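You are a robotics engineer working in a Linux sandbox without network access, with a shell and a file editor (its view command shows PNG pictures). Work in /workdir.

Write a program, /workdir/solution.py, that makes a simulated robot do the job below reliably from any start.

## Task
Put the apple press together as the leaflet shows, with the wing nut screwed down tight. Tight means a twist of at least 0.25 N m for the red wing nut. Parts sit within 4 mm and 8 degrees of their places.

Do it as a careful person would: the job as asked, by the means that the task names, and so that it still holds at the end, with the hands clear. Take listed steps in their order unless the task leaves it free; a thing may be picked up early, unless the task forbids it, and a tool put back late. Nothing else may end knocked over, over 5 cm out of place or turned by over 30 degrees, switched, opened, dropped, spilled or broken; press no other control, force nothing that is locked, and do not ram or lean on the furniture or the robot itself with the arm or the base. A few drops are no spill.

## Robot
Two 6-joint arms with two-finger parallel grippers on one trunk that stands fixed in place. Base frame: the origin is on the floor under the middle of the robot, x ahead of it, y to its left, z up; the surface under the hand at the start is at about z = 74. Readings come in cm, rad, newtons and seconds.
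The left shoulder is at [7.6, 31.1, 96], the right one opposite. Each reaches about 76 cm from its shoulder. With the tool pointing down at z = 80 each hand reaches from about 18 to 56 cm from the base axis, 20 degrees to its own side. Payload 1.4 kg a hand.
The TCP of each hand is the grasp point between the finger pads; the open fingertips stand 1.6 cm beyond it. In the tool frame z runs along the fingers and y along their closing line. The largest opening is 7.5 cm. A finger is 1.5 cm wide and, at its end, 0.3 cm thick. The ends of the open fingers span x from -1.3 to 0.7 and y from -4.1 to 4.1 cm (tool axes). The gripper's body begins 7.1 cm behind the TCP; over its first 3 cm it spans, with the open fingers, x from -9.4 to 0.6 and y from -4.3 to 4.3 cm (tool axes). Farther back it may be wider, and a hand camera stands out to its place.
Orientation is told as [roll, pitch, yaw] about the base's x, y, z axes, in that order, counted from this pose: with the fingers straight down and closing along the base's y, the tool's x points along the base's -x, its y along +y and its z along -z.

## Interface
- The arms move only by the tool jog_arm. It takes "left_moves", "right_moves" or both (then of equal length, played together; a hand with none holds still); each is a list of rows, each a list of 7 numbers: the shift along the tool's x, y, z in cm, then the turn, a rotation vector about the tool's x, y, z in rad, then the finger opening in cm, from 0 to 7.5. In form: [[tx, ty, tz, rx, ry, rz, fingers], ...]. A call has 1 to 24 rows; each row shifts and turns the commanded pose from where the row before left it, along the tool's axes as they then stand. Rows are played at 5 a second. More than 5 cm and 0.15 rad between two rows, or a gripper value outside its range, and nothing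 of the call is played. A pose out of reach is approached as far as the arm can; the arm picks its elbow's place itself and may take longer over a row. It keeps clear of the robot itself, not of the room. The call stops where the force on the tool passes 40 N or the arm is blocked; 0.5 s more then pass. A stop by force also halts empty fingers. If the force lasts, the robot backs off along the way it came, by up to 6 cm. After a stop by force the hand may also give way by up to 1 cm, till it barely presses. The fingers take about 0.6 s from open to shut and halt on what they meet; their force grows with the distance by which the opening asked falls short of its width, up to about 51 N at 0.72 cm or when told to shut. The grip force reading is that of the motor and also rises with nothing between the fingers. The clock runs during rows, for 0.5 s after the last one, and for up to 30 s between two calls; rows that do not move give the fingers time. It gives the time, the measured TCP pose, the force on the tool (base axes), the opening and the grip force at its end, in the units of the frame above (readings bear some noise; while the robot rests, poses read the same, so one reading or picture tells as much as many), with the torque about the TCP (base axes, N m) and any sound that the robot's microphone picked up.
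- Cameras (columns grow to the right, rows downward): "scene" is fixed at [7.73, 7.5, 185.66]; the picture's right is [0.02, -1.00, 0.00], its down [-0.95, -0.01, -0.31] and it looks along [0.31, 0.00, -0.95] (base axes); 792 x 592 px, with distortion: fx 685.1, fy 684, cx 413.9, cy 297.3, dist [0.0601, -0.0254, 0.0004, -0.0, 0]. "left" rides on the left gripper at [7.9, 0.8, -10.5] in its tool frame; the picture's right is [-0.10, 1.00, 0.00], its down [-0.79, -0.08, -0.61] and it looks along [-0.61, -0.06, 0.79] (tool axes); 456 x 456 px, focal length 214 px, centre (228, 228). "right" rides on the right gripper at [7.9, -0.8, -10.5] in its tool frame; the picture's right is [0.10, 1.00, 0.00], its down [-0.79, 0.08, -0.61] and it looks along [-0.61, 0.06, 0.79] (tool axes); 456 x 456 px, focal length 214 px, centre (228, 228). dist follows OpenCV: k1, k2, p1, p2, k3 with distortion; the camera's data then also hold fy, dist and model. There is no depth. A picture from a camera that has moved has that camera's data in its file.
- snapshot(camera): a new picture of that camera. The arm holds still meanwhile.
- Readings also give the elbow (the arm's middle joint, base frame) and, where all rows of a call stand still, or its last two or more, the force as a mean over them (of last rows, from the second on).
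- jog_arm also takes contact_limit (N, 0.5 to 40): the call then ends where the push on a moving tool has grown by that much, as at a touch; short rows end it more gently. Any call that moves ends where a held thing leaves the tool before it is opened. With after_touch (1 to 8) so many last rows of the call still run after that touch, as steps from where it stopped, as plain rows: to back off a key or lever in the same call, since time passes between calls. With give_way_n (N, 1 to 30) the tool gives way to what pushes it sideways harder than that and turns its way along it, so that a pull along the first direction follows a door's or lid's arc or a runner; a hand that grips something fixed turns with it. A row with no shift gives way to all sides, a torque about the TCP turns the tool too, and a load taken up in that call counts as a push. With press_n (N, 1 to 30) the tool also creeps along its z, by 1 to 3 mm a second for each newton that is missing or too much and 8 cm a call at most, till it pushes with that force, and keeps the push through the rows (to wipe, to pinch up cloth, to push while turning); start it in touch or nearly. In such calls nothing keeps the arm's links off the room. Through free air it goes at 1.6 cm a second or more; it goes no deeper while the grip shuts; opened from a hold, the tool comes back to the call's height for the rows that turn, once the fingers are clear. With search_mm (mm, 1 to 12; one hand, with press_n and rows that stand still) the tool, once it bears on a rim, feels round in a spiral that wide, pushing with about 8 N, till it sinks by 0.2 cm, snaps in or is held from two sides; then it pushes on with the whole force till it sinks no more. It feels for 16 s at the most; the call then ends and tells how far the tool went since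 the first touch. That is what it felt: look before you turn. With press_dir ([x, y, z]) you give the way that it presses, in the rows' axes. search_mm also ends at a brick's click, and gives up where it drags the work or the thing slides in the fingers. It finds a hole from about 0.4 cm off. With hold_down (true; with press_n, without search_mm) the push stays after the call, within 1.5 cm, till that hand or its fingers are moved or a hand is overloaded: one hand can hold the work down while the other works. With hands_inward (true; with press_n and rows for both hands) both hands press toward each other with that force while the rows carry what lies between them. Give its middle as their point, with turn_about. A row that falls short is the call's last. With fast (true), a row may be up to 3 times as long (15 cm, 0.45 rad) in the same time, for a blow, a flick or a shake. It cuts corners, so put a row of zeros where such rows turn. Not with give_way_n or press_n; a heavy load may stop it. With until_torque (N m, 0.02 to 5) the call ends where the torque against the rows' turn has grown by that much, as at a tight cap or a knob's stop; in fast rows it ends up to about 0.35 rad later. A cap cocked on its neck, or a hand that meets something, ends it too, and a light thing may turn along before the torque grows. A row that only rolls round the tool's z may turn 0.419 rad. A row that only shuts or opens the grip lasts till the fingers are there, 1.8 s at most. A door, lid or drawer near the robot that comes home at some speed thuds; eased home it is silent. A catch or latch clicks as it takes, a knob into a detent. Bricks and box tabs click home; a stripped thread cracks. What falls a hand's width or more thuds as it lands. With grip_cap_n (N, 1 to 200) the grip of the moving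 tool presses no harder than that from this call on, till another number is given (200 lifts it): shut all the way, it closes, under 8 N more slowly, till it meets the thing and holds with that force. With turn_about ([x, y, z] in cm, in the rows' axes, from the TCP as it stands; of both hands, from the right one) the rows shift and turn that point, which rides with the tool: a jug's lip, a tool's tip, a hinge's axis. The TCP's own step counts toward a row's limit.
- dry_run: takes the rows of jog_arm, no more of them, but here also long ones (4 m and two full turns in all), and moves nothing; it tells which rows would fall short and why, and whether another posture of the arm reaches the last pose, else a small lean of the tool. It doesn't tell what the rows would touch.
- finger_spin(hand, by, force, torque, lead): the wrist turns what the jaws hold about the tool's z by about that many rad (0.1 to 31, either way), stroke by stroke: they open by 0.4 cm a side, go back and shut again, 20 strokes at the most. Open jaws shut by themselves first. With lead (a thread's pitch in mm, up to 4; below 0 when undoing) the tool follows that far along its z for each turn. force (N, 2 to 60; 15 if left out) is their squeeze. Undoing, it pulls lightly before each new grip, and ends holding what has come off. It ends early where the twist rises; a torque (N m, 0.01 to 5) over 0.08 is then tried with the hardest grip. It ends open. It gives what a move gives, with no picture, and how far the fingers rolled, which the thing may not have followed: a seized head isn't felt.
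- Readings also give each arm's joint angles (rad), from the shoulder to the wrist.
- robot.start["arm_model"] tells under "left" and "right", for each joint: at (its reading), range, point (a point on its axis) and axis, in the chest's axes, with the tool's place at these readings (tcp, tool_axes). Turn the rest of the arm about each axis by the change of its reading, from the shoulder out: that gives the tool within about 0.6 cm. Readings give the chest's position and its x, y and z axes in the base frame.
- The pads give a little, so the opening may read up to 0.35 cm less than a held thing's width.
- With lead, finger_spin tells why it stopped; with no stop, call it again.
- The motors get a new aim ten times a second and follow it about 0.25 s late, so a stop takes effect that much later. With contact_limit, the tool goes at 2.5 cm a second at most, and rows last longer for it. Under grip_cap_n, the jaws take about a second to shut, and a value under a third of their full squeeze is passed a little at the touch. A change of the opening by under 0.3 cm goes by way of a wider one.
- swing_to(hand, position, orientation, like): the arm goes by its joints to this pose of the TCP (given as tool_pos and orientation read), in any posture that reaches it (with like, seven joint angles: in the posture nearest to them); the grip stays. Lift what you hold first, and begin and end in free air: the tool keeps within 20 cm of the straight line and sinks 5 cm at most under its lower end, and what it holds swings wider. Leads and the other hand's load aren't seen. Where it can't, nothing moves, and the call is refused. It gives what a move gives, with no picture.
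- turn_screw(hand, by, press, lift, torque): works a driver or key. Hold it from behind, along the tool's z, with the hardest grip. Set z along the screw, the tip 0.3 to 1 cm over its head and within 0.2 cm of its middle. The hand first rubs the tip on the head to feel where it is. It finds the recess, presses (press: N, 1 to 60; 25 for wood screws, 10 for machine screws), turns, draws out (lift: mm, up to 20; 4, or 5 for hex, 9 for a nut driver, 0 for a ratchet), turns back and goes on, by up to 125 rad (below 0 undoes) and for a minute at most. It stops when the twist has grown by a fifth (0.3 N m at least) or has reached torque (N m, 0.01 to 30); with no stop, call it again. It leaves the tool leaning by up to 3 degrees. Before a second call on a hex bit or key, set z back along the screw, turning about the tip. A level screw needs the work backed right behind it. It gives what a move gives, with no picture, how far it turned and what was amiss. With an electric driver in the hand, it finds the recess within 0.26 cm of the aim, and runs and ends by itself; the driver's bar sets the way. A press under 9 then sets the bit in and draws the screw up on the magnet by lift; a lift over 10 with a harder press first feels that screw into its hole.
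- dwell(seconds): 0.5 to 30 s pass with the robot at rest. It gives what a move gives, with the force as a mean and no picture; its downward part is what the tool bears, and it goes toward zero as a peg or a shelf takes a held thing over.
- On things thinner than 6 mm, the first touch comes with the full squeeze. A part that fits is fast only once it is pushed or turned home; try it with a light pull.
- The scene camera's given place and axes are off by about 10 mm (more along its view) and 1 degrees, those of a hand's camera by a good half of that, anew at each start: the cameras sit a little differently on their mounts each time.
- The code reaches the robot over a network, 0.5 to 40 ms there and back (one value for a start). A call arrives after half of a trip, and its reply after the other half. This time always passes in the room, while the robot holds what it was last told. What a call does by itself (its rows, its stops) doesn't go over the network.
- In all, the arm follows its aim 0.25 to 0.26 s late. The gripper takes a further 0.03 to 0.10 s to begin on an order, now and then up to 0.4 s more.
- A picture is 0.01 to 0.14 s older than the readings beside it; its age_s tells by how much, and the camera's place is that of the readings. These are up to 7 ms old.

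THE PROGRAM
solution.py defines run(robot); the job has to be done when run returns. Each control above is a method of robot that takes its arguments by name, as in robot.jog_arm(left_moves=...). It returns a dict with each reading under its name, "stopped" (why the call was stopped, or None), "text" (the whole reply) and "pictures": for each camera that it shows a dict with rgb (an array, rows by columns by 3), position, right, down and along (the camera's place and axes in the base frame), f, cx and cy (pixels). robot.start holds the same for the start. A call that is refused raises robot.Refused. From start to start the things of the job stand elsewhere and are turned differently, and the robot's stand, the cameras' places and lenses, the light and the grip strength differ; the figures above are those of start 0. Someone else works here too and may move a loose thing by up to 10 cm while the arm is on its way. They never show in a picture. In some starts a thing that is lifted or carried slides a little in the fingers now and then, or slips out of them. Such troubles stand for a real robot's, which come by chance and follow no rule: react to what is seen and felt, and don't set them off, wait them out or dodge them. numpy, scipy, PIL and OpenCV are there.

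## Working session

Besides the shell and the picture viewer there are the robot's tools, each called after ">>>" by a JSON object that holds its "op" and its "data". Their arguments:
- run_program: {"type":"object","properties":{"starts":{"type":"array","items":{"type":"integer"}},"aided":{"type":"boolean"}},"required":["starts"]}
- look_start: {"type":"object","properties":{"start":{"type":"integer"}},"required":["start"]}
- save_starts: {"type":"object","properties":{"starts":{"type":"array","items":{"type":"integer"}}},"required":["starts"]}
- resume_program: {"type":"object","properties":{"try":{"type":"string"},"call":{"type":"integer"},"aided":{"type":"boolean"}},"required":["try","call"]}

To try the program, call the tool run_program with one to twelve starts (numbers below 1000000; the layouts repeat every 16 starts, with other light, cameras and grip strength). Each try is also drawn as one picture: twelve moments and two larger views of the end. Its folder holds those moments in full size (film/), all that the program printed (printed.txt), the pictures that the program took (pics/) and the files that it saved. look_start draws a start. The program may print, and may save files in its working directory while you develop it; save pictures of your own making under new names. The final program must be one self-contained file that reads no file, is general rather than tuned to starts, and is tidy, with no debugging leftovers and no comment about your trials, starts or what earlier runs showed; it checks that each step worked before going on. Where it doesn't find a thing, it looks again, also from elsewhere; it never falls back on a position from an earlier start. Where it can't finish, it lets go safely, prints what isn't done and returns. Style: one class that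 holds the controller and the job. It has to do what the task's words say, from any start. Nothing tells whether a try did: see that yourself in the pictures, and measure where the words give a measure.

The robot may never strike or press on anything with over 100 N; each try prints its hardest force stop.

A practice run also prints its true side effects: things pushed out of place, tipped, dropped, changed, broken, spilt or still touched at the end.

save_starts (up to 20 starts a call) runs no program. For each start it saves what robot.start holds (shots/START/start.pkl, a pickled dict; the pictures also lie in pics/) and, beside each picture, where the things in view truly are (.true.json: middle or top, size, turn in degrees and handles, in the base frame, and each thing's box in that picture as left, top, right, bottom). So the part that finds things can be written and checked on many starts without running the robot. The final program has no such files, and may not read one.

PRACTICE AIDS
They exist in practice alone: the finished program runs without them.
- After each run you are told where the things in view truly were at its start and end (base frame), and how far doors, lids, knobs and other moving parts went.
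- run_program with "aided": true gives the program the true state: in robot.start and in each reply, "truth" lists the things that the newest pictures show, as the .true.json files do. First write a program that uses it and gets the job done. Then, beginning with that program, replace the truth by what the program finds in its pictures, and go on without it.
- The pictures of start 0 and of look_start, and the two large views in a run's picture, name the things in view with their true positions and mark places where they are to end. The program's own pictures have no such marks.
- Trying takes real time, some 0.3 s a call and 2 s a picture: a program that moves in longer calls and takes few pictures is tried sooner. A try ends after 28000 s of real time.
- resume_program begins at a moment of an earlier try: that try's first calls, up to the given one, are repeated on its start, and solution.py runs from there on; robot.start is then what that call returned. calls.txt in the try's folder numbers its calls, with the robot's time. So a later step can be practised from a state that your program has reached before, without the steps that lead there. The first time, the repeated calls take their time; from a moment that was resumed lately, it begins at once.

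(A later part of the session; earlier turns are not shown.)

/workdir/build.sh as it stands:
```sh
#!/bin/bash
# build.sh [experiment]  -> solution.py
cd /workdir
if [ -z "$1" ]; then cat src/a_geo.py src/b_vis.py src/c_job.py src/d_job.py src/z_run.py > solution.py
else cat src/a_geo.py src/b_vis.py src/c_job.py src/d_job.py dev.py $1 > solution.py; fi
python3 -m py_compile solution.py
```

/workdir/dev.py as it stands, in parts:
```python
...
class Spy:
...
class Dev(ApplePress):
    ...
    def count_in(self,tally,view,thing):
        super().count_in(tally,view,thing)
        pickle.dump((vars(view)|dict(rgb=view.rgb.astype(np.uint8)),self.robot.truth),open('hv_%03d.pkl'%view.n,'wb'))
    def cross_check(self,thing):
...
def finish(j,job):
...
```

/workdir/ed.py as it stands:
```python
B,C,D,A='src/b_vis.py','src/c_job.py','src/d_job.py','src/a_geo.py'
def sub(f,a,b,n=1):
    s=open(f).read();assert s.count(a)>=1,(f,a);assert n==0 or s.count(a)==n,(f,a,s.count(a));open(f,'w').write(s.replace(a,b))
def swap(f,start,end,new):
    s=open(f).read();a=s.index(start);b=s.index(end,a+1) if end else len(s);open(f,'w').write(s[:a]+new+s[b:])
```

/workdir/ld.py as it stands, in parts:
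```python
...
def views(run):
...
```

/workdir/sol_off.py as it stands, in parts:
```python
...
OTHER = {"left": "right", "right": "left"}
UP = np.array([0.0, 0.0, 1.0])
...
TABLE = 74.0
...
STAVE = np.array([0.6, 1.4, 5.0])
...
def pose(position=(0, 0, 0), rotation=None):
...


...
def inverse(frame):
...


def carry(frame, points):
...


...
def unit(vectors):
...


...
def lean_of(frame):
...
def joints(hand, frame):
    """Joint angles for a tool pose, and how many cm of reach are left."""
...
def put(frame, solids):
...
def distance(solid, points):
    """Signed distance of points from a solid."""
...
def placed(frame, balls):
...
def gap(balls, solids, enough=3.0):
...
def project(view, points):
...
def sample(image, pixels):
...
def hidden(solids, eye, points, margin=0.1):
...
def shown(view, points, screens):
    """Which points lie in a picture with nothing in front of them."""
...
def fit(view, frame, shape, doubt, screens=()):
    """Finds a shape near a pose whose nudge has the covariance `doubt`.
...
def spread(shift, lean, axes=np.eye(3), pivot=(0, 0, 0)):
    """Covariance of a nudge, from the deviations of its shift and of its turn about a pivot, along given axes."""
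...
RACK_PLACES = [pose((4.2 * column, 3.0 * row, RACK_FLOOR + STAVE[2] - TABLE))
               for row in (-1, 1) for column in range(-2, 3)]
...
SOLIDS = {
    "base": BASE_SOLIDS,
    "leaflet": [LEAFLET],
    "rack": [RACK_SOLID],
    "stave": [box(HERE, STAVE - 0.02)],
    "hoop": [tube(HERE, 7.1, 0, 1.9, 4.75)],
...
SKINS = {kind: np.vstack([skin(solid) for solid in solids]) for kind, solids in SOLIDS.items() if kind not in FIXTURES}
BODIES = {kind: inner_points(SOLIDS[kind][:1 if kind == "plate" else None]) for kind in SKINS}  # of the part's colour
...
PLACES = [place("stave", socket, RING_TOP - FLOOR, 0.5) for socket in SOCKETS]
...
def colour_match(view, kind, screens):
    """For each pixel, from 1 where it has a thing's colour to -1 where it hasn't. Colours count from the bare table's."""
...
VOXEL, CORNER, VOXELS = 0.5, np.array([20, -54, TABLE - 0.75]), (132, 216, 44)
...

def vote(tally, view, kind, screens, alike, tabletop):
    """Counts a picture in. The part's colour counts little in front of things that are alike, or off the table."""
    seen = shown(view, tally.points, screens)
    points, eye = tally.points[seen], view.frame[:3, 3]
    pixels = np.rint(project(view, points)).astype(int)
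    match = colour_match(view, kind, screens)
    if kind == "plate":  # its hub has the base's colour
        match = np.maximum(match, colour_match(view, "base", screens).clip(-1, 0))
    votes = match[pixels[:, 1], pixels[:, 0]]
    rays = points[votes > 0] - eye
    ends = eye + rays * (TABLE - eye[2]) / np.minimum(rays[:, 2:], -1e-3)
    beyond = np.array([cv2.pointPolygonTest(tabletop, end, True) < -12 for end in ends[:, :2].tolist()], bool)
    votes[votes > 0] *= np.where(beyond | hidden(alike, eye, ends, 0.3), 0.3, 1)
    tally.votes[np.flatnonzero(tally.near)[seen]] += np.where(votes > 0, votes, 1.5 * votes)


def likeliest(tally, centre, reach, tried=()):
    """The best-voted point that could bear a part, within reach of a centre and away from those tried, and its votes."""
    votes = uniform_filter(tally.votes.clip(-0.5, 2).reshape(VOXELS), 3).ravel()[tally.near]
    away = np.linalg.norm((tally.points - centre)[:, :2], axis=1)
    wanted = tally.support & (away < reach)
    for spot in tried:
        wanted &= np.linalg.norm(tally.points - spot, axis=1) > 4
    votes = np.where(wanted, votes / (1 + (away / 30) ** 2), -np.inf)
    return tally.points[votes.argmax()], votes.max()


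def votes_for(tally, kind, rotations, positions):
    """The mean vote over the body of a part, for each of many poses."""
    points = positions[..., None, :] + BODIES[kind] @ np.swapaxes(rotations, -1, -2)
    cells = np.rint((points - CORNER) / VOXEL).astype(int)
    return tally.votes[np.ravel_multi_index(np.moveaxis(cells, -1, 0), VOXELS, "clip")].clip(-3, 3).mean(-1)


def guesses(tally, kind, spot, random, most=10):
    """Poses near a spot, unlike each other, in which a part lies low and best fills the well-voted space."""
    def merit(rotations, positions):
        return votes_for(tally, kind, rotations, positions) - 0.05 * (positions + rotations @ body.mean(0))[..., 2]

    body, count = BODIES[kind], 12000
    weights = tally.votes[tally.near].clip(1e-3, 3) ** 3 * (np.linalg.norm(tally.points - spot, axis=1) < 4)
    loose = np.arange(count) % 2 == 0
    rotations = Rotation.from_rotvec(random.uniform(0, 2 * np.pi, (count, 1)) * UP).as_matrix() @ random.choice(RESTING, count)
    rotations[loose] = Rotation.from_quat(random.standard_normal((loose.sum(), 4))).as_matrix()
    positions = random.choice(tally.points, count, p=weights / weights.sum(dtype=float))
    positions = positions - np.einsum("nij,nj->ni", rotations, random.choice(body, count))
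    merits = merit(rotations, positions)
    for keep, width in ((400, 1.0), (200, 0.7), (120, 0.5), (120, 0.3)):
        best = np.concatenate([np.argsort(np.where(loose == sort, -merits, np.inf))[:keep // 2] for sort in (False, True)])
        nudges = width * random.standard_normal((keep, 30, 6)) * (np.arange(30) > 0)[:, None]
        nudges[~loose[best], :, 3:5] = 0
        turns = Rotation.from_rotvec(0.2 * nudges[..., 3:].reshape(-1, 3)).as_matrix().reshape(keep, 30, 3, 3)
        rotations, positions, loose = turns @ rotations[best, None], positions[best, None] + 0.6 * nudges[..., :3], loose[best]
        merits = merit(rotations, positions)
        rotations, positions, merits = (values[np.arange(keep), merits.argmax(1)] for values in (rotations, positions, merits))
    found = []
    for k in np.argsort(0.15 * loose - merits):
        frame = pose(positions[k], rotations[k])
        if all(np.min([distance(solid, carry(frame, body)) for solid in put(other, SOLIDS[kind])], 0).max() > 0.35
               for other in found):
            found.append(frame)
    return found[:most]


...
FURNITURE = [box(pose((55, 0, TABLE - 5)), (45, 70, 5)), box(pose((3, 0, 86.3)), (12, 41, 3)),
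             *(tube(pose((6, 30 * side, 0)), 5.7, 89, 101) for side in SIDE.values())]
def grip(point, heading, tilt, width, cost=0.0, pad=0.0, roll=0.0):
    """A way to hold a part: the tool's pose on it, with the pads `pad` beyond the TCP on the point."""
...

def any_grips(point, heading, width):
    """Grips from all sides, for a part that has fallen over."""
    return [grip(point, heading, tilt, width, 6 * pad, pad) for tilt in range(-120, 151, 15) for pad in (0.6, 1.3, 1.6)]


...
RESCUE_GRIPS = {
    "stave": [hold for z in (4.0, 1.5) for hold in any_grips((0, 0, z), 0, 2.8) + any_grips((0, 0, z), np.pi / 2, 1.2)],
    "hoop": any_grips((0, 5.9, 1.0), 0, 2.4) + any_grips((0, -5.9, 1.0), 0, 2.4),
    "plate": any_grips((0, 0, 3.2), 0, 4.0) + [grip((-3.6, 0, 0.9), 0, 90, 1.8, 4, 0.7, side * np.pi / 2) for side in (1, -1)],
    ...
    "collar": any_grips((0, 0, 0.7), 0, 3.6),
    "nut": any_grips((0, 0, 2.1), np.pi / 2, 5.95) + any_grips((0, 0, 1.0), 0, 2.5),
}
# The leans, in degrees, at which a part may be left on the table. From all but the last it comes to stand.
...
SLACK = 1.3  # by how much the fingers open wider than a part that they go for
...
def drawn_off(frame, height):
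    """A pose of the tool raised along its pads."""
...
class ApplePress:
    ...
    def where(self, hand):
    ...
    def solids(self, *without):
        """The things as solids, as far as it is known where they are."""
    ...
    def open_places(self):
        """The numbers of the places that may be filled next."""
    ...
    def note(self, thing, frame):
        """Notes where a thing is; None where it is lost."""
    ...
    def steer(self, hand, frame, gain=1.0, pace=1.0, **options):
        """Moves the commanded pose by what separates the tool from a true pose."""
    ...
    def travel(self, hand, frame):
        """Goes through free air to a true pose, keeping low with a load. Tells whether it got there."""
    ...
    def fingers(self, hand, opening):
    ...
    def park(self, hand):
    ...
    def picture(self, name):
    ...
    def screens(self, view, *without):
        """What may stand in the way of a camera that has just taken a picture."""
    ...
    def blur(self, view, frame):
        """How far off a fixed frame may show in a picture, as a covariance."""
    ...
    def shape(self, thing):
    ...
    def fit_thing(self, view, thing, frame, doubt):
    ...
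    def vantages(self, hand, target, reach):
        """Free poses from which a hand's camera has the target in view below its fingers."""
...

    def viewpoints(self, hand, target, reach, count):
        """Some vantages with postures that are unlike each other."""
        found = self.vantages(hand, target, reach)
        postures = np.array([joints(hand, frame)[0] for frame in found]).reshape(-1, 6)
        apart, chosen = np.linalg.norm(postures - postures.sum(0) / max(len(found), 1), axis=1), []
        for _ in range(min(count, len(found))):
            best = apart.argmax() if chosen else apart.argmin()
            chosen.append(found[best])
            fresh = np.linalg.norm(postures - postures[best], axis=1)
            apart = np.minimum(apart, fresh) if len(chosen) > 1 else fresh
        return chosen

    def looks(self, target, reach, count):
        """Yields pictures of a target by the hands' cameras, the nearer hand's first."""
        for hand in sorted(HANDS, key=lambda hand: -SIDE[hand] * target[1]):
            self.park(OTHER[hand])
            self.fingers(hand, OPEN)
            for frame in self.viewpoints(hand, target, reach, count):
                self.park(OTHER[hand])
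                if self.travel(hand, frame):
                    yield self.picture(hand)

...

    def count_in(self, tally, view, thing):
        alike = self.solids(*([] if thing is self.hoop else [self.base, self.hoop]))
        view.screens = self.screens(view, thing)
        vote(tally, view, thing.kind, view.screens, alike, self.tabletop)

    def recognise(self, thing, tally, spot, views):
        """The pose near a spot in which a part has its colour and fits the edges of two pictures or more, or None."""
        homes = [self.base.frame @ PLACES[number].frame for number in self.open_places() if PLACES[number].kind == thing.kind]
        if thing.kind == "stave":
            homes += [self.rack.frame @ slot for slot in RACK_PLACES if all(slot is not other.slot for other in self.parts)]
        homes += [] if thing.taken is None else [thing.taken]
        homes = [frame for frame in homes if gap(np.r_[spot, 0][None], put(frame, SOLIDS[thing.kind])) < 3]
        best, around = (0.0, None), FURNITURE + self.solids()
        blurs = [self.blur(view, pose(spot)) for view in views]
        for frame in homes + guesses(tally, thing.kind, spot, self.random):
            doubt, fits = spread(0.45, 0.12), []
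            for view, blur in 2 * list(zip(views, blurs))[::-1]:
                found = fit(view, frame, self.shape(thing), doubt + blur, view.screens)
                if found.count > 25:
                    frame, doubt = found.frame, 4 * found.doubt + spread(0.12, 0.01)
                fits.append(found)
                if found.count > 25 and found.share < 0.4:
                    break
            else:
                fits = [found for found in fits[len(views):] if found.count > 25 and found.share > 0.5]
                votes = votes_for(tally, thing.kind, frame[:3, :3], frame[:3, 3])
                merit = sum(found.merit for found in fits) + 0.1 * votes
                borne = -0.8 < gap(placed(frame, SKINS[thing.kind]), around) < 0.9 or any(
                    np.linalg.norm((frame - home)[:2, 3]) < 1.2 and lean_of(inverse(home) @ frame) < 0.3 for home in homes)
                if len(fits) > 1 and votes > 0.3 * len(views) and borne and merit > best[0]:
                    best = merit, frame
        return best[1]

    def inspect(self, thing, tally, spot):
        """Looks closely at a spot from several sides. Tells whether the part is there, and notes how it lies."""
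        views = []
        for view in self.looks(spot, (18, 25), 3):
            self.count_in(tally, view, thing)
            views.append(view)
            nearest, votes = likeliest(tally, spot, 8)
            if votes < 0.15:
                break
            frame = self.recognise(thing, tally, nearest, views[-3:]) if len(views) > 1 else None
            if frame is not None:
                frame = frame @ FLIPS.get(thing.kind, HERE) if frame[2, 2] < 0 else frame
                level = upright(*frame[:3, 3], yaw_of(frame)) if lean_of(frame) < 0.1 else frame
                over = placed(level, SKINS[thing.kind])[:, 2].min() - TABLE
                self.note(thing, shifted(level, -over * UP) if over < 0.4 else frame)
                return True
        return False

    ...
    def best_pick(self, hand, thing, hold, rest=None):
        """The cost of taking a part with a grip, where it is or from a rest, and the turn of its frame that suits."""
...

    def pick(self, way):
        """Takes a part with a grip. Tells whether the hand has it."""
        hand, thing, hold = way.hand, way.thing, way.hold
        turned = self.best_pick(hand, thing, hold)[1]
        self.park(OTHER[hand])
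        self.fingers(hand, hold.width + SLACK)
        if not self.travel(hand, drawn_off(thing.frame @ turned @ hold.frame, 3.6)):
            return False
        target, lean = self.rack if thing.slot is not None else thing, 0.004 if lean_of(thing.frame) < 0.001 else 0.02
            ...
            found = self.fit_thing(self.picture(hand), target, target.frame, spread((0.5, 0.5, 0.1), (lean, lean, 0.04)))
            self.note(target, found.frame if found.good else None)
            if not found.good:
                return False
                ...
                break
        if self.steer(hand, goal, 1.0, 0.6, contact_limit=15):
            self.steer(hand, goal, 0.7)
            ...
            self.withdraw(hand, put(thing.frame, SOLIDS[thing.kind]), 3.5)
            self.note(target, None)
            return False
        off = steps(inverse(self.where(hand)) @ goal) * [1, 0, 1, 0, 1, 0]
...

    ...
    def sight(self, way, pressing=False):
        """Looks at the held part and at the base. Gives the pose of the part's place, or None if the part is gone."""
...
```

View /workdir/v/a.jpg

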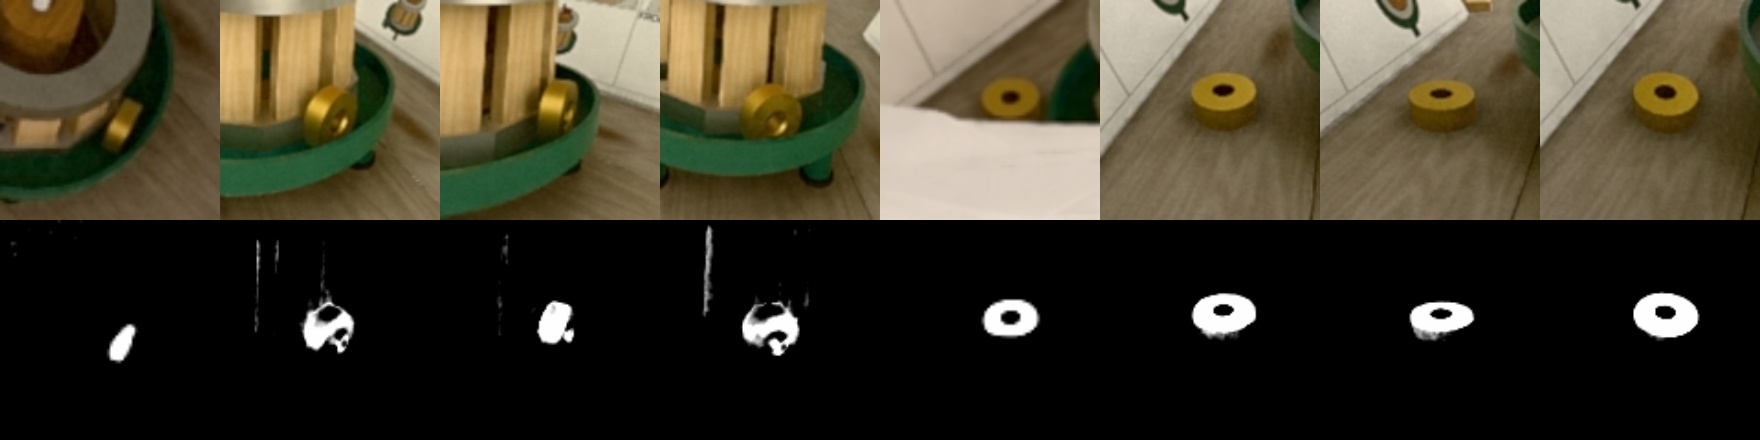

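```bash
cd /workdir && cat > e.py <<'E'
from ed import *
swap(B,'def vote(','def likeliest(','''def vote(tally, view, alike, tabletop):
    """Counts a picture in. The part's colour counts little in front of things that are alike, or off the table."""
    seen = shown(view, tally.points, view.screens)
    points, eye = tally.points[seen], view.frame[:3, 3]
    pixels = np.rint(project(view, points)).astype(int)
    votes = view.match[pixels[:, 1], pixels[:, 0]]
    rays = points[votes > 0] - eye
    ends = eye + rays * (TABLE - eye[2]) / np.minimum(rays[:, 2:], -1e-3)
    beyond = np.array([cv2.pointPolygonTest(tabletop, end, True) < -12 for end in ends[:, :2].tolist()], bool)
    votes[votes > 0] *= np.where(beyond | hidden(alike, eye, ends, 0.3), 0.3, 1)
    tally.votes[np.flatnonzero(tally.near)[seen]] += np.where(votes > 0, votes, 1.5 * votes)


def colour_at(view, kind, frame):
    """How well a picture has a part's colour where it would show the part at a pose, from -1 to 1."""
    points = carry(frame, BODIES[kind])
    match = sample(view.match, project(view, points)[None])[0][shown(view, points, view.screens)]
    return match.sum() / (len(match) + 1)


def borne(kind, frame, solids):
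    """Whether the solids would bear a part at a pose: it is in none of them, and has its middle over what it touches."""
    points = placed(frame, SKINS[kind])[:, :3]
    away = np.min([distance(solid, points) for solid in solids], 0)
    touching = points[away < 1.0, :2].astype(np.float32)
    return -1.0 < away.min() < 1.0 and cv2.pointPolygonTest(cv2.convexHull(touching), points.mean(0)[:2].tolist(), True) > -0.8


''')
swap(B,'def votes_for(','def guesses(','')
sub(B,'''        return votes_for(tally, kind, rotations, positions) - 0.05 * (positions + rotations @ body.mean(0))[..., 2]
''','''        points = positions[..., None, :] + body @ np.swapaxes(rotations, -1, -2)
        cells = np.ravel_multi_index(np.moveaxis(np.rint((points - CORNER) / VOXEL).astype(int), -1, 0), VOXELS, "clip")
        return (tally.votes[cells].clip(-3, 3) - 0.05 * points[..., 2]).mean(-1)
''')
swap(C,'    def count_in(','    def inspect(','''    def count_in(self, tally, view, thing):
        view.screens = self.screens(view, thing)
        view.match = colour_match(view, thing.kind, view.screens)
        if thing.kind == "plate":  # its hub has the base's colour
            view.match = np.maximum(view.match, colour_match(view, "base", view.screens).clip(-1, 0))
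        vote(tally, view, self.solids(*([] if thing is self.hoop else [self.base, self.hoop])), self.tabletop)

    def homes(self, thing):
        """The poses that are made for a part, and the one that it was last taken from."""
        homes = [self.base.frame @ PLACES[number].frame for number in self.open_places() if PLACES[number].kind == thing.kind]
        slots = [slot for slot in RACK_PLACES if thing.kind == "stave" and all(slot is not other.slot for other in self.parts)]
        return homes + [self.rack.frame @ slot for slot in slots] + [thing.taken] * (thing.taken is not None)

    def recognise(self, thing, tally, spot, views):
        """The pose near a spot in which a part has its colour and fits the edges of two pictures or more, or None."""
        homes = [frame for frame in self.homes(thing) if gap(np.r_[spot, 0][None], put(frame, SOLIDS[thing.kind]), 5) < 4]
        best, blurs = (0.0, None), [self.blur(view, pose(spot)) for view in views]
        for frame in homes + guesses(tally, thing.kind, spot, self.random):
            doubt, merits = spread(0.45, 0.12), {}
            for k in 2 * list(range(len(views)))[::-1]:
                found = fit(views[k], frame, self.shape(thing), doubt + blurs[k], views[k].screens)
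                if found.count > 25:
                    frame, doubt = found.frame, 4 * found.doubt + spread(0.12, 0.01)
                    colour = colour_at(views[k], thing.kind, frame)
                    merits[k] = (found.merit + 0.2 * colour) * (found.share > 0.5 and colour > -0.2)
                    if found.share < 0.4:
                        break
            else:
                at_home = any(np.linalg.norm((frame - home)[:3, 3]) < 1.5 and lean_of(frame) < 0.2 for home in homes)
                merit = sum(merits.values()) + 0.2 * at_home
                if np.count_nonzero(list(merits.values())) > 1 and merit > best[0] \\
                        and (at_home or borne(thing.kind, frame, FURNITURE + self.solids())):
                    best = merit, frame
        return best[1]

''')
sub(C,'''        """Some vantages with postures that are unlike each other."""
        found = self.vantages(hand, target, reach)
        postures = np.array([joints(hand, frame)[0] for frame in found]).reshape(-1, 6)
''','''        """Some vantages that are unlike each other in their postures and, weighted by `parallax`, in their lines of sight."""
        found = self.vantages(hand, target, reach)
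        postures = np.reshape([np.r_[joints(hand, frame)[0], parallax * unit(self.eye(hand, frame) - target) * [1, 1, 0.5]]
                               for frame in found], (-1, 9))
''')
sub(C,'def viewpoints(self, hand, target, reach, count):','def viewpoints(self, hand, target, reach, count, parallax=0.0):')
sub(C,'for frame in self.viewpoints(hand, target, reach, count):','for frame in self.viewpoints(hand, target, reach, count, 10.0):')
sub(C,'''    "stave": [hold for z in (4.0, 1.5) for hold in any_grips((0, 0, z), 0, 2.8) + any_grips((0, 0, z), np.pi / 2, 1.2)],''',
'''    "stave": [hold for z in (4.0, 1.5) for hold in any_grips((0, 0, z), 0, 2.8) + any_grips((0, 0, z), np.pi / 2, 1.2)]
             + [hold for z in (4.0, 1.5) for askew in (0.4, -0.4) for hold in any_grips((0, 0, z), askew, 2.9, 25)],''')
sub(C,'''    "nut": any_grips((0, 0, 2.1), np.pi / 2, 5.95) + any_grips((0, 0, 1.0), 0, 2.5),''',
'''    "nut": any_grips((0, 0, 2.1), np.pi / 2, 5.95) + any_grips((0, 0, 1.0), 0, 2.5)
           + any_grips((0, 0, 1.0), 0.5, 2.5, 8) + any_grips((0, 0, 1.0), -0.5, 2.5, 8),''')
sub(C,'def any_grips(point, heading, width):','def any_grips(point, heading, width, cost=0.0):')
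sub(C,'grip(point, heading, tilt, width, 6 * pad, pad)','grip(point, heading, tilt, width, cost + 6 * pad, pad)')
swap(D,'    def pick(','        if self.steer(hand, goal, 1.0, 0.6','''    def see_part(self, view, thing):
        """Notes where a part is that is about to be taken. The rack tells that for its staves, unless they lean."""
        target = self.rack if thing.slot is not None else thing
        lean = 0.004 if lean_of(target.frame) < 0.03 else 0.02
        found = self.fit_thing(view, target, target.frame, spread((0.5, 0.5, 0.1), (lean, lean, 0.04)))
        self.note(target, found.frame if found.good else None)
        if found.good and target is self.rack:
            alone = self.fit_thing(view, thing, thing.frame, spread(0.05, (0.02, 0.05, 0.01), thing.frame[:3, :3], -4 * UP))
            if alone.good and abs(carry(inverse(thing.frame) @ alone.frame, STAVE[2] * UP)[0]) > 0.3:
                thing.frame = alone.frame
        return found.good

    def pick(self, way):
        """Takes a part with a grip. Tells whether the hand has it."""
        hand, thing, hold = way.hand, way.thing, way.hold
        turned = self.best_pick(hand, thing, hold)[1]
        self.park(OTHER[hand])
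        self.fingers(hand, hold.width + SLACK)
        if not self.travel(hand, drawn_off(thing.frame @ turned @ hold.frame, 3.6)):
            return False
        for _ in range(3):
            before = thing.frame
            if not self.see_part(self.picture(hand), thing):
                return False
            goal = thing.frame @ turned @ hold.frame
            self.steer(hand, drawn_off(goal, 2.9))
            if np.linalg.norm(thing.frame[:3, 3] - before[:3, 3]) < 1.0:
                break
''')
sub(D,'''3.5)
            self.note(target, None)''','''3.5)
            self.note(self.rack if thing.slot is not None else thing, None)''')
E
python3 e.py; sed -i 's/^def hunts(pat=.029\*.)/def hunts(pat=os.environ.get("RUN","030*"))/; s/ v%.1f %.0fs.%(np.linalg.norm(m-c),lean_of(f)\*57.3,votes_for(tally,thing.kind,f\[:3,:3\],f\[:3,3\]),/ %.0fs'"'"'%(np.linalg.norm(m-c),lean_of(f)*57.3,/' t28.py; sed -i "s/pickle.dump((vars(view)|dict(rgb=view.rgb.astype(np.uint8))/pickle.dump((vars(view)|dict(match=0,rgb=view.rgb.astype(np.uint8))/" dev.py; ./build.sh; cp solution.py sol_off.py; export NB=1 OMP_NUM_THREADS=1 OPENBLAS_NUM_THREADS=1; (timeout 500 python3 t28.py 49/342 49/381 49/646 56/80/ 56/926 63/815 52/863 > o1.txt 2>&1 &); timeout 500 python3 t28.py 52/90/ 52/309 52/645 61/577 61/772 63/354 50/922 > o2.txt 2>&1; sleep 20; cat o1.txt o2.txt | cut -c1-200
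```

```text
49/342 stave T[45.7 33.7 80. ] t0 | d 2 (0.29) d 8 (0.26) | err 0.5 lean 1 6s
49/381 stave T[50.8 23.9 80. ] t7 | d 12 (0.99) d 12 (0.98)
49/646 spacer T[ 55.2 -14.   76.5] t160 | d 20 (0.94) d 2 (0.75) | err 0.8 lean 20 4s
52/863 nut T[51.2 -3.5 79.9] t27 | d 1 (0.92) d 7 (0.91) | err 0.5 lean 27 5s
56/80 stave T[46.9 32.2 81.8] t0 | d 14 (0.39) d 8 (0.35)
56/926 collar T[61.1 -6.3 79.7] t90 | d 2 (0.65) d 7 (0.63) | err 1.7 lean 91 5s
63/815 collar T[62.7  1.  74.6] t0 | d 3 (0.74) d 7 (0.66) | err 1.7 lean 0 4s
50/922 hoop T[54.4 -7.2 88.6] t4 | d 8 (0.92) d 9 (0.91) | err 2.0 lean 176 7s
52/90 stave T[ 54.  -10.5  80.9] t94 | d 7 (0.89) d 2 (0.89)
52/309 stave T[49.  14.2 77.4] t90 | d 5 (0.96) d 2 (0.65) | err 0.4 lean 90 7s
52/645 plate T[61.  -8.7 90.4] t0 | d 7 (0.99) d 10 (0.99)
61/577 plate T[ 42.  -15.7  79. ] t62 | d 4 (0.94) d 5 (0.92) | err 1.4 lean 62 11s
61/772 nut T[ 29.1 -41.4  75.5] t180 | d 2 (0.67) d 2 (0.37) | err 0.4 lean 179 6s
63/354 stave T[33.6 25.9 80. ] t0 | d 28 (0.20) d 10 (0.18) | err 0.8 lean 0 7s
```

```bash
cd /workdir && awk '/^PICK 38 /,/^PICK 163/' runs/030_start49/dbg.txt | grep "sight\|lower\|cross\|PICK\|judge" | cut -c1-150 | head -44; for s in 49 50 52 56 61 63; do grep -c "^PICK.*stave" runs/030_start$s/dbg.txt; done | tr '\n' ' '
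```

```text
PICK 38 stave right w 1.2 tilt 75 place 7 early 0.0 cost 34.5 [46.92 21.5  80.  ]
   sight 50 free [-0.76 -4.42 29.14 -0.01  0.16 -0.27]  [([65.1, 4.4, 86.0], -18.0, 1)]
   lower 18.0 True  [-0.2   0.23 17.64 -0.03  0.07  0.09] [-0.7, -0.6, 0.8]
   lower 8.5 False [15, 14, 14, 14] [-0.5   1.09 13.54  0.34  0.1   0.36] [-1.6, -1.7, 5.1]
   sight 62 free [-2.   -1.47 22.59  0.41  0.41  0.55]  [([64.9, 4.8, 85.4], -18.0, 1)]
   lower 18.0 True  [ 0.78  0.02 18.63 -0.17  0.03 -0.17] [-2.1, -0.6, 0.8]
   lower 8.5 True [14, 13, 13, 12] [ 1.19  1.33 12.29  0.67 -0.38  0.7 ] [-1.5, -0.7, 1.3]
   lower -3.0 False [13, 12, 11] [ 2.9   3.11 11.34  1.31 -2.12  0.84] [1.8, 0.2, 5.4]
   sight 76 press [ 3.38  4.3  14.52  1.37 -2.42  0.89]  [([65.5, 5.3, 84.6], -17.0, 3)]
   sight 78 free [-2.94  0.04 16.3  -0.26  0.83  0.37]  [([64.9, 4.9, 84.8], -18.0, 1)]
NOTE cross@82 True  [ 1.3  0.3  2.  -0.3  0.   0.2]
   sight 83 free [-1.85  0.49 19.05 -0.63  0.68  0.6 ]  [([64.9, 5.0, 85.0], -18.0, 1)]
   lower 18.0 True  [-0.57 -0.13 17.12 -0.13  0.05 -0.15] [-5.6, -2.5, 0.0]
   lower 8.5 False [17, 14, 13, 13] [ 1.25  1.31 13.5   0.46 -1.    0.18] [-0.3, -0.7, 1.5]
   sight 94 free [-2.5   1.17 23.29 -0.    0.31  0.31]  [([64.9, 5.0, 85.4], -18.0, 0)]
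   lower 18.0 True  [ 1.44 -0.06 17.81  0.3  -0.22 -0.1 ] [1.8, 0.1, 2.2]
   lower 8.5 True [14, 13, 12, 12] [ 0.27  0.29 11.95  0.4  -0.01  0.1 ] [-1.3, -1.6, 3.7]
   lower -3.0 False [12, 11, 10] [ 0.35  2.97 10.47  1.35 -0.74  0.89] [-8.4, -5.2, 6.4]
   sight 108 press [ 0.42 -0.34 14.4   1.6  -0.51  0.94]  [([65.2, 4.8, 84.5], -18.0, 0)]
   sight 110 free [-2.36 -2.67 17.44 -0.18  0.94 -0.11]  [([64.9, 4.6, 84.8], -19.0, 2)]
   lower 18.0 True  [ 0.12  0.39 18.26  0.02 -0.04  0.  ] [-1.6, -0.8, 0.2]
   lower 8.5 True [17, 14, 13, 13] [ 1.48  1.52 12.98  0.35 -0.65  0.12] [2.8, 0.9, 2.8]
   lower -3.0 False [12, 12, 11] [ 2.24  2.76 11.28  1.22 -1.81  0.8 ] [0.5, 0.3, 5.1]
   sight 125 press [ 4.1   3.52 14.84  1.23 -2.27  0.89]  [([65.5, 5.2, 84.6], -18.0, 2)]
   sight 127 free [-1.59 -0.75 15.46 -0.3   0.69  0.18]  [([65.0, 4.8, 84.7], -19.0, 2)]
NOTE cross@133 True  [ 1.2  2.6  2.2 -1.5  0.1 -0.4]
   sight 134 free [-0.53  0.59 18.74 -1.91  0.8  -0.15]  [([65.0, 4.9, 84.9], -19.0, 2)]
   lower 18.0 True  [-0.36 -0.43 19.78 -0.01 -0.09 -0.03] [0.6, 0.3, 1.0]
   lower 8.5 False [18, 15, 14, 14, 14] [ 1.74  1.34 13.6   0.75 -1.09  0.56] [-5.2, -1.9, 1.4]
   sight 145 free [-2.59  1.49 23.49  0.19  0.2   0.59]  [([64.9, 5.0, 85.4], -18.0, 1)]
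   lower 18.0 True  [ 0.76 -0.12 18.47  0.11 -0.17 -0.11] [-7.4, -2.8, 1.6]
   lower 8.5 True [16, 13, 10, 9] [-0.19 -0.03  8.93  0.15 -0.01  0.1 ] [-5.6, -2.1, 0.5]
   lower -3.0 True [6, 2, -1, -2] [-0.24  0.21 -1.85  0.24 -0.16  0.11] [1.4, 0.9, 1.8]
   sight 160 press [-0.7  -1.99  0.14  0.1  -0.36 -0.06]  [([65.0, 4.6, 83.0], -18.0, 1)]
  judge True stave [64.31  4.58 82.86] base [58.8   6.64] lean 0.2 [([65.1, 4.7, 83.0], -18.0, 0)]
PICK 163 stave right w 1.2 tilt 75 place 6 early 0.0 cost 24.3 [46.23 25.72 80.24]
16 13 16 18 16 13 
```

```bash
cd /workdir && cat > x16.py <<'E'
class Capped(Dropper):
    def hunt(self,thing): self.n0=self.robot.n;super().hunt(thing)
    def inspect(self,*a):
        if self.robot.n-self.n0>90: raise RuntimeError('hunt too long')
        return super().inspect(*a)
def run(robot):
    j=Capped(Spy(robot));rg=np.random.default_rng(int(abs(robot.start['left_tool_pos'][0]*1000+robot.start['right_force'][0]*77777+robot.start['pictures']['scene']['f']*1000)))
    j.drops={'stave%d'%k:[rg.uniform(0,1)] for k in rg.permutation(10)[:3]}
    finish(j,j.build)
E
./build.sh "drop.py x16.py" && rm -rf src_v6 && cp -r src src_v6
```

```text
(no output)
```

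>>> {"op": "run_program", "data": {"starts": [64,67,69,71,74,76], "aided": true}}

```text
start 64: the program ran to its end; ended at 1793 s after 962 calls; force stops 0; side effects: none; picture: runs/031_start64/film.png
truly, at the start (base frame, cm): beech stave middle [44.8, 30.9, 80.0], turned -101.0 degrees; beech stave middle [44.0, 26.7, 80.0], turned -101.0 degrees; beech stave middle [43.3, 22.6, 80.0], turned -101.0 degrees; beech stave middle [42.5, 18.5, 80.0], turned -101.0 degrees; beech stave middle [41.7, 14.3, 80.0], turned -101.0 degrees; beech stave middle [38.9, 32.0, 80.0], turned -101.0 degrees; beech stave middle [38.1, 27.8, 80.0], turned -101.0 degrees; beech stave middle [37.4, 23.7, 80.0], turned -101.0 degrees; beech stave middle [36.6, 19.6, 80.0], turned -101.0 degrees; beech stave middle [35.8, 15.4, 80.0], turned -101.0 degrees; steel hoop middle [57.1, 15.8, 74.9], turned 90.0 degrees; round pressing plate middle [42.3, -25.1, 76.1], turned -16.0 degrees; spacer block middle [36.5, -35.9, 75.7], turned -136.0 degrees; spacer block middle [56.1, -20.1, 75.7], turned -73.0 degrees; brass thrust collar middle [31.6, -11.3, 74.6], turned -32.0 degrees; red wing nut middle [45.5, -43.9, 75.5], turned -56.0 degrees
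truly, at the end (base frame, cm): beech stave middle [46.1, -8.2, 83.0], turned -127.0 degrees; beech stave middle [55.0, -1.7, 83.0], turned -164.0 degrees; beech stave middle [49.5, 2.3, 83.0], turned -92.0 degrees; beech stave middle [44.0, -1.7, 83.0], turned 162.0 degrees; beech stave middle [52.9, -8.1, 83.0], turned -54.0 degrees; beech stave middle [49.5, -9.2, 83.0], turned -90.0 degrees; beech stave middle [44.0, -5.3, 83.0], turned -162.0 degrees; beech stave middle [52.9, 1.2, 83.0], turned -127.0 degrees; beech stave middle [46.1, 1.2, 83.0], turned 125.0 degrees; beech stave middle [55.0, -5.2, 83.0], turned -18.0 degrees; steel hoop middle [49.5, -3.4, 87.3], turned 84.0 degrees; round pressing plate middle [49.6, -3.4, 80.1], turned -8.0 degrees; spacer block middle [49.4, -3.5, 84.0], turned -109.0 degrees; spacer block middle [49.5, -3.4, 87.5], turned -70.0 degrees; brass thrust collar middle [49.5, -3.4, 89.9], turned -81.0 degrees; red wing nut middle [49.5, -3.5, 92.0], turned 2.0 degrees

start 67: the program ran to its end; ended at 1729 s after 912 calls; force stops 0; side effects: none; picture: runs/031_start67/film.png
truly, at the start (base frame, cm): beech stave middle [38.4, 32.6, 80.0], turned -84.0 degrees; beech stave middle [38.8, 28.4, 80.0], turned -84.0 degrees; beech stave middle [39.3, 24.3, 80.0], turned -84.0 degrees; beech stave middle [39.7, 20.1, 80.0], turned -84.0 degrees; beech stave middle [40.2, 15.9, 80.0], turned -84.0 degrees; beech stave middle [32.4, 32.0, 80.0], turned -84.0 degrees; beech stave middle [32.9, 27.8, 80.0], turned -84.0 degrees; beech stave middle [33.3, 23.6, 80.0], turned -84.0 degrees; beech stave middle [33.7, 19.5, 80.0], turned -84.0 degrees; beech stave middle [34.2, 15.3, 80.0], turned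 -84.0 degrees; steel hoop middle [52.8, 29.5, 74.9], turned -100.0 degrees; round pressing plate middle [48.3, -35.9, 76.1], turned 1.0 degrees; spacer block middle [31.9, -23.0, 75.7], turned -172.0 degrees; spacer block middle [29.9, -9.6, 75.7], turned 87.0 degrees; brass thrust collar middle [36.3, -30.0, 74.6], turned 179.0 degrees; red wing nut middle [53.9, -19.1, 75.5], turned 112.0 degrees
truly, at the end (base frame, cm): beech stave middle [49.6, -9.3, 83.0], turned 90.0 degrees; beech stave middle [55.0, -1.7, 83.0], turned -163.0 degrees; beech stave middle [52.9, 1.2, 83.0], turned -126.0 degrees; beech stave middle [46.1, 1.2, 83.0], turned -55.0 degrees; beech stave middle [52.9, -8.1, 83.0], turned -54.0 degrees; beech stave middle [46.1, -8.2, 83.0], turned -127.0 degrees; beech stave middle [44.0, -5.3, 83.0], turned -164.0 degrees; beech stave middle [49.6, 2.3, 83.0], turned -90.0 degrees; beech stave middle [44.0, -1.7, 83.0], turned 162.0 degrees; beech stave middle [55.0, -5.2, 83.0], turned -18.0 degrees; steel hoop middle [49.4, -3.5, 87.3], turned -106.0 degrees; round pressing plate middle [49.5, -3.4, 80.1], turned 40.0 degrees; spacer block middle [49.5, -3.4, 87.5], turned -172.0 degrees; spacer block middle [49.6, -3.4, 84.0], turned 92.0 degrees; brass thrust collar middle [49.4, -3.5, 89.9], turned 179.0 degrees; red wing nut middle [49.5, -3.5, 92.0], turned 24.0 degrees

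start 69: the program ran to its end; ended at 1015 s after 500 calls; force stops 0; side effects: none; picture: runs/031_start69/film.png
truly, at the start (base frame, cm): beech stave middle [41.7, 32.3, 80.0], turned -76.0 degrees; beech stave middle [42.7, 28.2, 80.0], turned -76.0 degrees; beech stave middle [43.7, 24.1, 80.0], turned -76.0 degrees; beech stave middle [44.7, 20.1, 80.0], turned -76.0 degrees; beech stave middle [45.7, 16.0, 80.0], turned -76.0 degrees; beech stave middle [35.9, 30.9, 80.0], turned -76.0 degrees; beech stave middle [36.9, 26.8, 80.0], turned -76.0 degrees; beech stave middle [37.9, 22.7, 80.0], turned -76.0 degrees; beech stave middle [38.9, 18.6, 80.0], turned -76.0 degrees; beech stave middle [39.9, 14.5, 80.0], turned -76.0 degrees; steel hoop middle [64.2, 29.8, 74.9], turned -163.0 degrees; round pressing plate middle [37.7, -21.4, 76.1], turned -93.0 degrees; spacer block middle [44.0, -30.6, 75.7], turned -93.0 degrees; spacer block middle [46.6, -39.9, 75.7], turned 6.0 degrees; brass thrust collar middle [60.9, -17.7, 74.6], turned -23.0 degrees; red wing nut middle [58.8, -25.1, 75.5], turned 15.0 degrees
truly, at the end (base frame, cm): beech stave middle [60.1, -1.8, 83.0], turned -162.0 degrees; beech stave middle [54.5, 2.3, 83.0], turned -91.0 degrees; beech stave middle [51.1, -8.2, 83.0], turned -127.0 degrees; beech stave middle [60.0, -5.3, 83.0], turned -18.0 degrees; beech stave middle [69.4, -14.8, 75.4], turned 7.0 degrees; beech stave middle [57.9, 1.2, 83.0], turned -127.0 degrees; beech stave middle [54.6, -9.3, 83.0], turned -90.0 degrees; beech stave middle [57.9, -8.2, 83.0], turned -54.0 degrees; beech stave middle [49.0, -1.8, 83.0], turned -19.0 degrees; beech stave middle [51.1, 1.1, 83.0], turned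 -54.0 degrees; steel hoop middle [64.2, 29.8, 74.9], turned -163.0 degrees; round pressing plate middle [37.7, -21.4, 76.1], turned -93.0 degrees; spacer block middle [44.0, -30.6, 75.7], turned -93.0 degrees; spacer block middle [46.6, -39.9, 75.7], turned 6.0 degrees; brass thrust collar middle [60.9, -17.7, 74.6], turned -23.0 degrees; red wing nut middle [58.8, -25.1, 75.5], turned 15.0 degrees
FAILED neither hand can get at the stave

start 71: the program ran to its end; ended at 1902 s after 762 calls; force stops 0; side effects: none; picture: runs/031_start71/film.png
truly, at the start (base frame, cm): beech stave middle [37.3, 31.3, 80.0], turned -88.0 degrees; beech stave middle [37.5, 27.1, 80.0], turned -88.0 degrees; beech stave middle [37.6, 22.9, 80.0], turned -88.0 degrees; beech stave middle [37.8, 18.7, 80.0], turned -88.0 degrees; beech stave middle [38.0, 14.5, 80.0], turned -88.0 degrees; beech stave middle [31.3, 31.0, 80.0], turned -88.0 degrees; beech stave middle [31.5, 26.8, 80.0], turned -88.0 degrees; beech stave middle [31.7, 22.6, 80.0], turned -88.0 degrees; beech stave middle [31.8, 18.4, 80.0], turned -88.0 degrees; beech stave middle [32.0, 14.2, 80.0], turned -88.0 degrees; steel hoop middle [57.1, 22.4, 74.9], turned 94.0 degrees; round pressing plate middle [34.5, -26.5, 76.1], turned -98.0 degrees; spacer block middle [61.1, -39.0, 75.7], turned -68.0 degrees; spacer block middle [31.5, -9.9, 75.7], turned -168.0 degrees; brass thrust collar middle [45.7, -37.3, 74.6], turned -177.0 degrees; red wing nut middle [61.0, -29.6, 75.5], turned -105.0 degrees
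truly, at the end (base frame, cm): beech stave middle [55.0, -1.7, 83.0], turned -161.0 degrees; beech stave middle [49.5, -9.3, 83.0], turned -91.0 degrees; beech stave middle [44.0, -1.7, 83.0], turned 162.0 degrees; beech stave middle [52.9, -8.1, 83.0], turned -54.0 degrees; beech stave middle [55.1, -5.3, 83.0], turned -18.0 degrees; beech stave middle [52.9, 1.2, 83.0], turned -126.0 degrees; beech stave middle [46.1, -8.2, 83.0], turned -127.0 degrees; beech stave middle [32.5, 22.7, 80.0], turned -85.0 degrees; beech stave middle [49.5, 2.3, 83.0], turned -88.0 degrees; steel hoop middle [57.1, 22.4, 74.9], turned 94.0 degrees; round pressing plate middle [34.5, -26.5, 76.1], turned -98.0 degrees; spacer block middle [61.1, -39.0, 75.7], turned -68.0 degrees; spacer block middle [31.5, -9.9, 75.7], turned -168.0 degrees; brass thrust collar middle [45.7, -37.3, 74.6], turned -177.0 degrees; red wing nut middle [61.0, -29.6, 75.5], turned -105.0 degrees; stave stand middle [35.5, 22.9, 75.4], turned -85.0 degrees
FAILED the same step keeps going wrong

start 74: the program ran to its end; ended at 1432 s after 609 calls; force stops 0; side effects: none; picture: runs/031_start74/film.png
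truly, at the start (base frame, cm): beech stave middle [36.9, 31.0, 80.0], turned -89.0 degrees; beech stave middle [37.0, 26.8, 80.0], turned -89.0 degrees; beech stave middle [37.1, 22.6, 80.0], turned -89.0 degrees; beech stave middle [37.2, 18.4, 80.0], turned -89.0 degrees; beech stave middle [37.3, 14.2, 80.0], turned -89.0 degrees; beech stave middle [30.9, 30.9, 80.0], turned -89.0 degrees; beech stave middle [31.0, 26.7, 80.0], turned -89.0 degrees; beech stave middle [31.1, 22.5, 80.0], turned -89.0 degrees; beech stave middle [31.2, 18.3, 80.0], turned -89.0 degrees; beech stave middle [31.3, 14.1, 80.0], turned -89.0 degrees; steel hoop middle [52.0, 30.2, 74.9], turned 20.0 degrees; round pressing plate middle [35.9, -26.3, 76.1], turned 32.0 degrees; spacer block middle [50.6, -22.9, 75.7], turned 118.0 degrees; spacer block middle [63.7, -33.2, 75.7], turned 124.0 degrees; brass thrust collar middle [45.8, 17.3, 74.6], turned 175.0 degrees; red wing nut middle [47.2, -36.0, 75.5], turned 45.0 degrees
truly, at the end (base frame, cm): beech stave middle [44.5, -9.3, 83.0], turned 90.0 degrees; beech stave middle [47.9, 1.1, 83.0], turned -126.0 degrees; beech stave middle [41.1, -8.3, 83.0], turned -127.0 degrees; beech stave middle [47.9, -8.1, 83.0], turned -54.0 degrees; beech stave middle [50.0, -1.7, 83.0], turned 19.0 degrees; beech stave middle [44.5, 2.3, 83.0], turned -90.0 degrees; beech stave middle [39.0, -5.4, 83.0], turned -163.0 degrees; beech stave middle [35.3, 13.3, 81.8], turned -74.0 degrees; beech stave middle [31.2, 18.3, 80.0], turned -89.0 degrees; beech stave middle [50.0, -5.3, 83.0], turned -19.0 degrees; steel hoop middle [52.0, 30.1, 74.9], turned 21.0 degrees; round pressing plate middle [35.9, -26.3, 76.1], turned 32.0 degrees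; spacer block middle [50.6, -22.9, 75.7], turned 118.0 degrees; spacer block middle [63.7, -33.2, 75.7], turned 124.0 degrees; brass thrust collar middle [45.7, 17.2, 74.6], turned 175.0 degrees; red wing nut middle [47.2, -36.0, 75.5], turned 45.0 degrees
FAILED there is no way to set the stave down

start 76: the program ran to its end; ended at 1737 s after 911 calls; force stops 0; side effects: none; picture: runs/031_start76/film.png
truly, at the start (base frame, cm): beech stave middle [31.5, 30.9, 80.0], turned -90.0 degrees; beech stave middle [31.5, 26.7, 80.0], turned -90.0 degrees; beech stave middle [31.6, 22.5, 80.0], turned -90.0 degrees; beech stave middle [31.6, 18.3, 80.0], turned -90.0 degrees; beech stave middle [31.6, 14.1, 80.0], turned -90.0 degrees; beech stave middle [25.5, 30.8, 80.0], turned -90.0 degrees; beech stave middle [25.5, 26.6, 80.0], turned -90.0 degrees; beech stave middle [25.6, 22.4, 80.0], turned -90.0 degrees; beech stave middle [25.6, 18.2, 80.0], turned -90.0 degrees; beech stave middle [25.6, 14.0, 80.0], turned -90.0 degrees; steel hoop middle [48.7, 24.2, 74.9], turned 77.0 degrees; round pressing plate middle [33.9, -24.7, 76.1], turned -18.0 degrees; spacer block middle [39.2, -43.7, 75.7], turned 71.0 degrees; spacer block middle [47.5, -24.7, 75.7], turned -136.0 degrees; brass thrust collar middle [24.3, -24.6, 74.6], turned 58.0 degrees; red wing nut middle [58.9, 3.9, 75.5], turned 126.0 degrees
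truly, at the end (base frame, cm): beech stave middle [44.5, -9.3, 83.0], turned 89.0 degrees; beech stave middle [41.1, -8.2, 83.0], turned -127.0 degrees; beech stave middle [50.0, -1.8, 83.0], turned -163.0 degrees; beech stave middle [47.9, 1.1, 83.0], turned 54.0 degrees; beech stave middle [50.1, -5.3, 83.0], turned -18.0 degrees; beech stave middle [41.1, 1.2, 83.0], turned -53.0 degrees; beech stave middle [44.5, 2.3, 83.0], turned 91.0 degrees; beech stave middle [39.0, -5.3, 83.0], turned -162.0 degrees; beech stave middle [39.0, -1.8, 83.0], turned 162.0 degrees; steel hoop middle [44.4, -3.4, 87.3], turned 79.0 degrees; round pressing plate middle [44.5, -3.4, 80.1], turned -12.0 degrees; spacer block middle [44.6, -3.5, 84.0], turned 77.0 degrees; spacer block middle [44.4, -3.5, 87.5], turned -129.0 degrees; brass thrust collar middle [44.5, -3.6, 89.9], turned 58.0 degrees; red wing nut middle [44.5, -3.5, 92.0], turned 109.0 degrees; stave stand middle [28.6, 22.4, 75.4], turned -90.0 degrees
```

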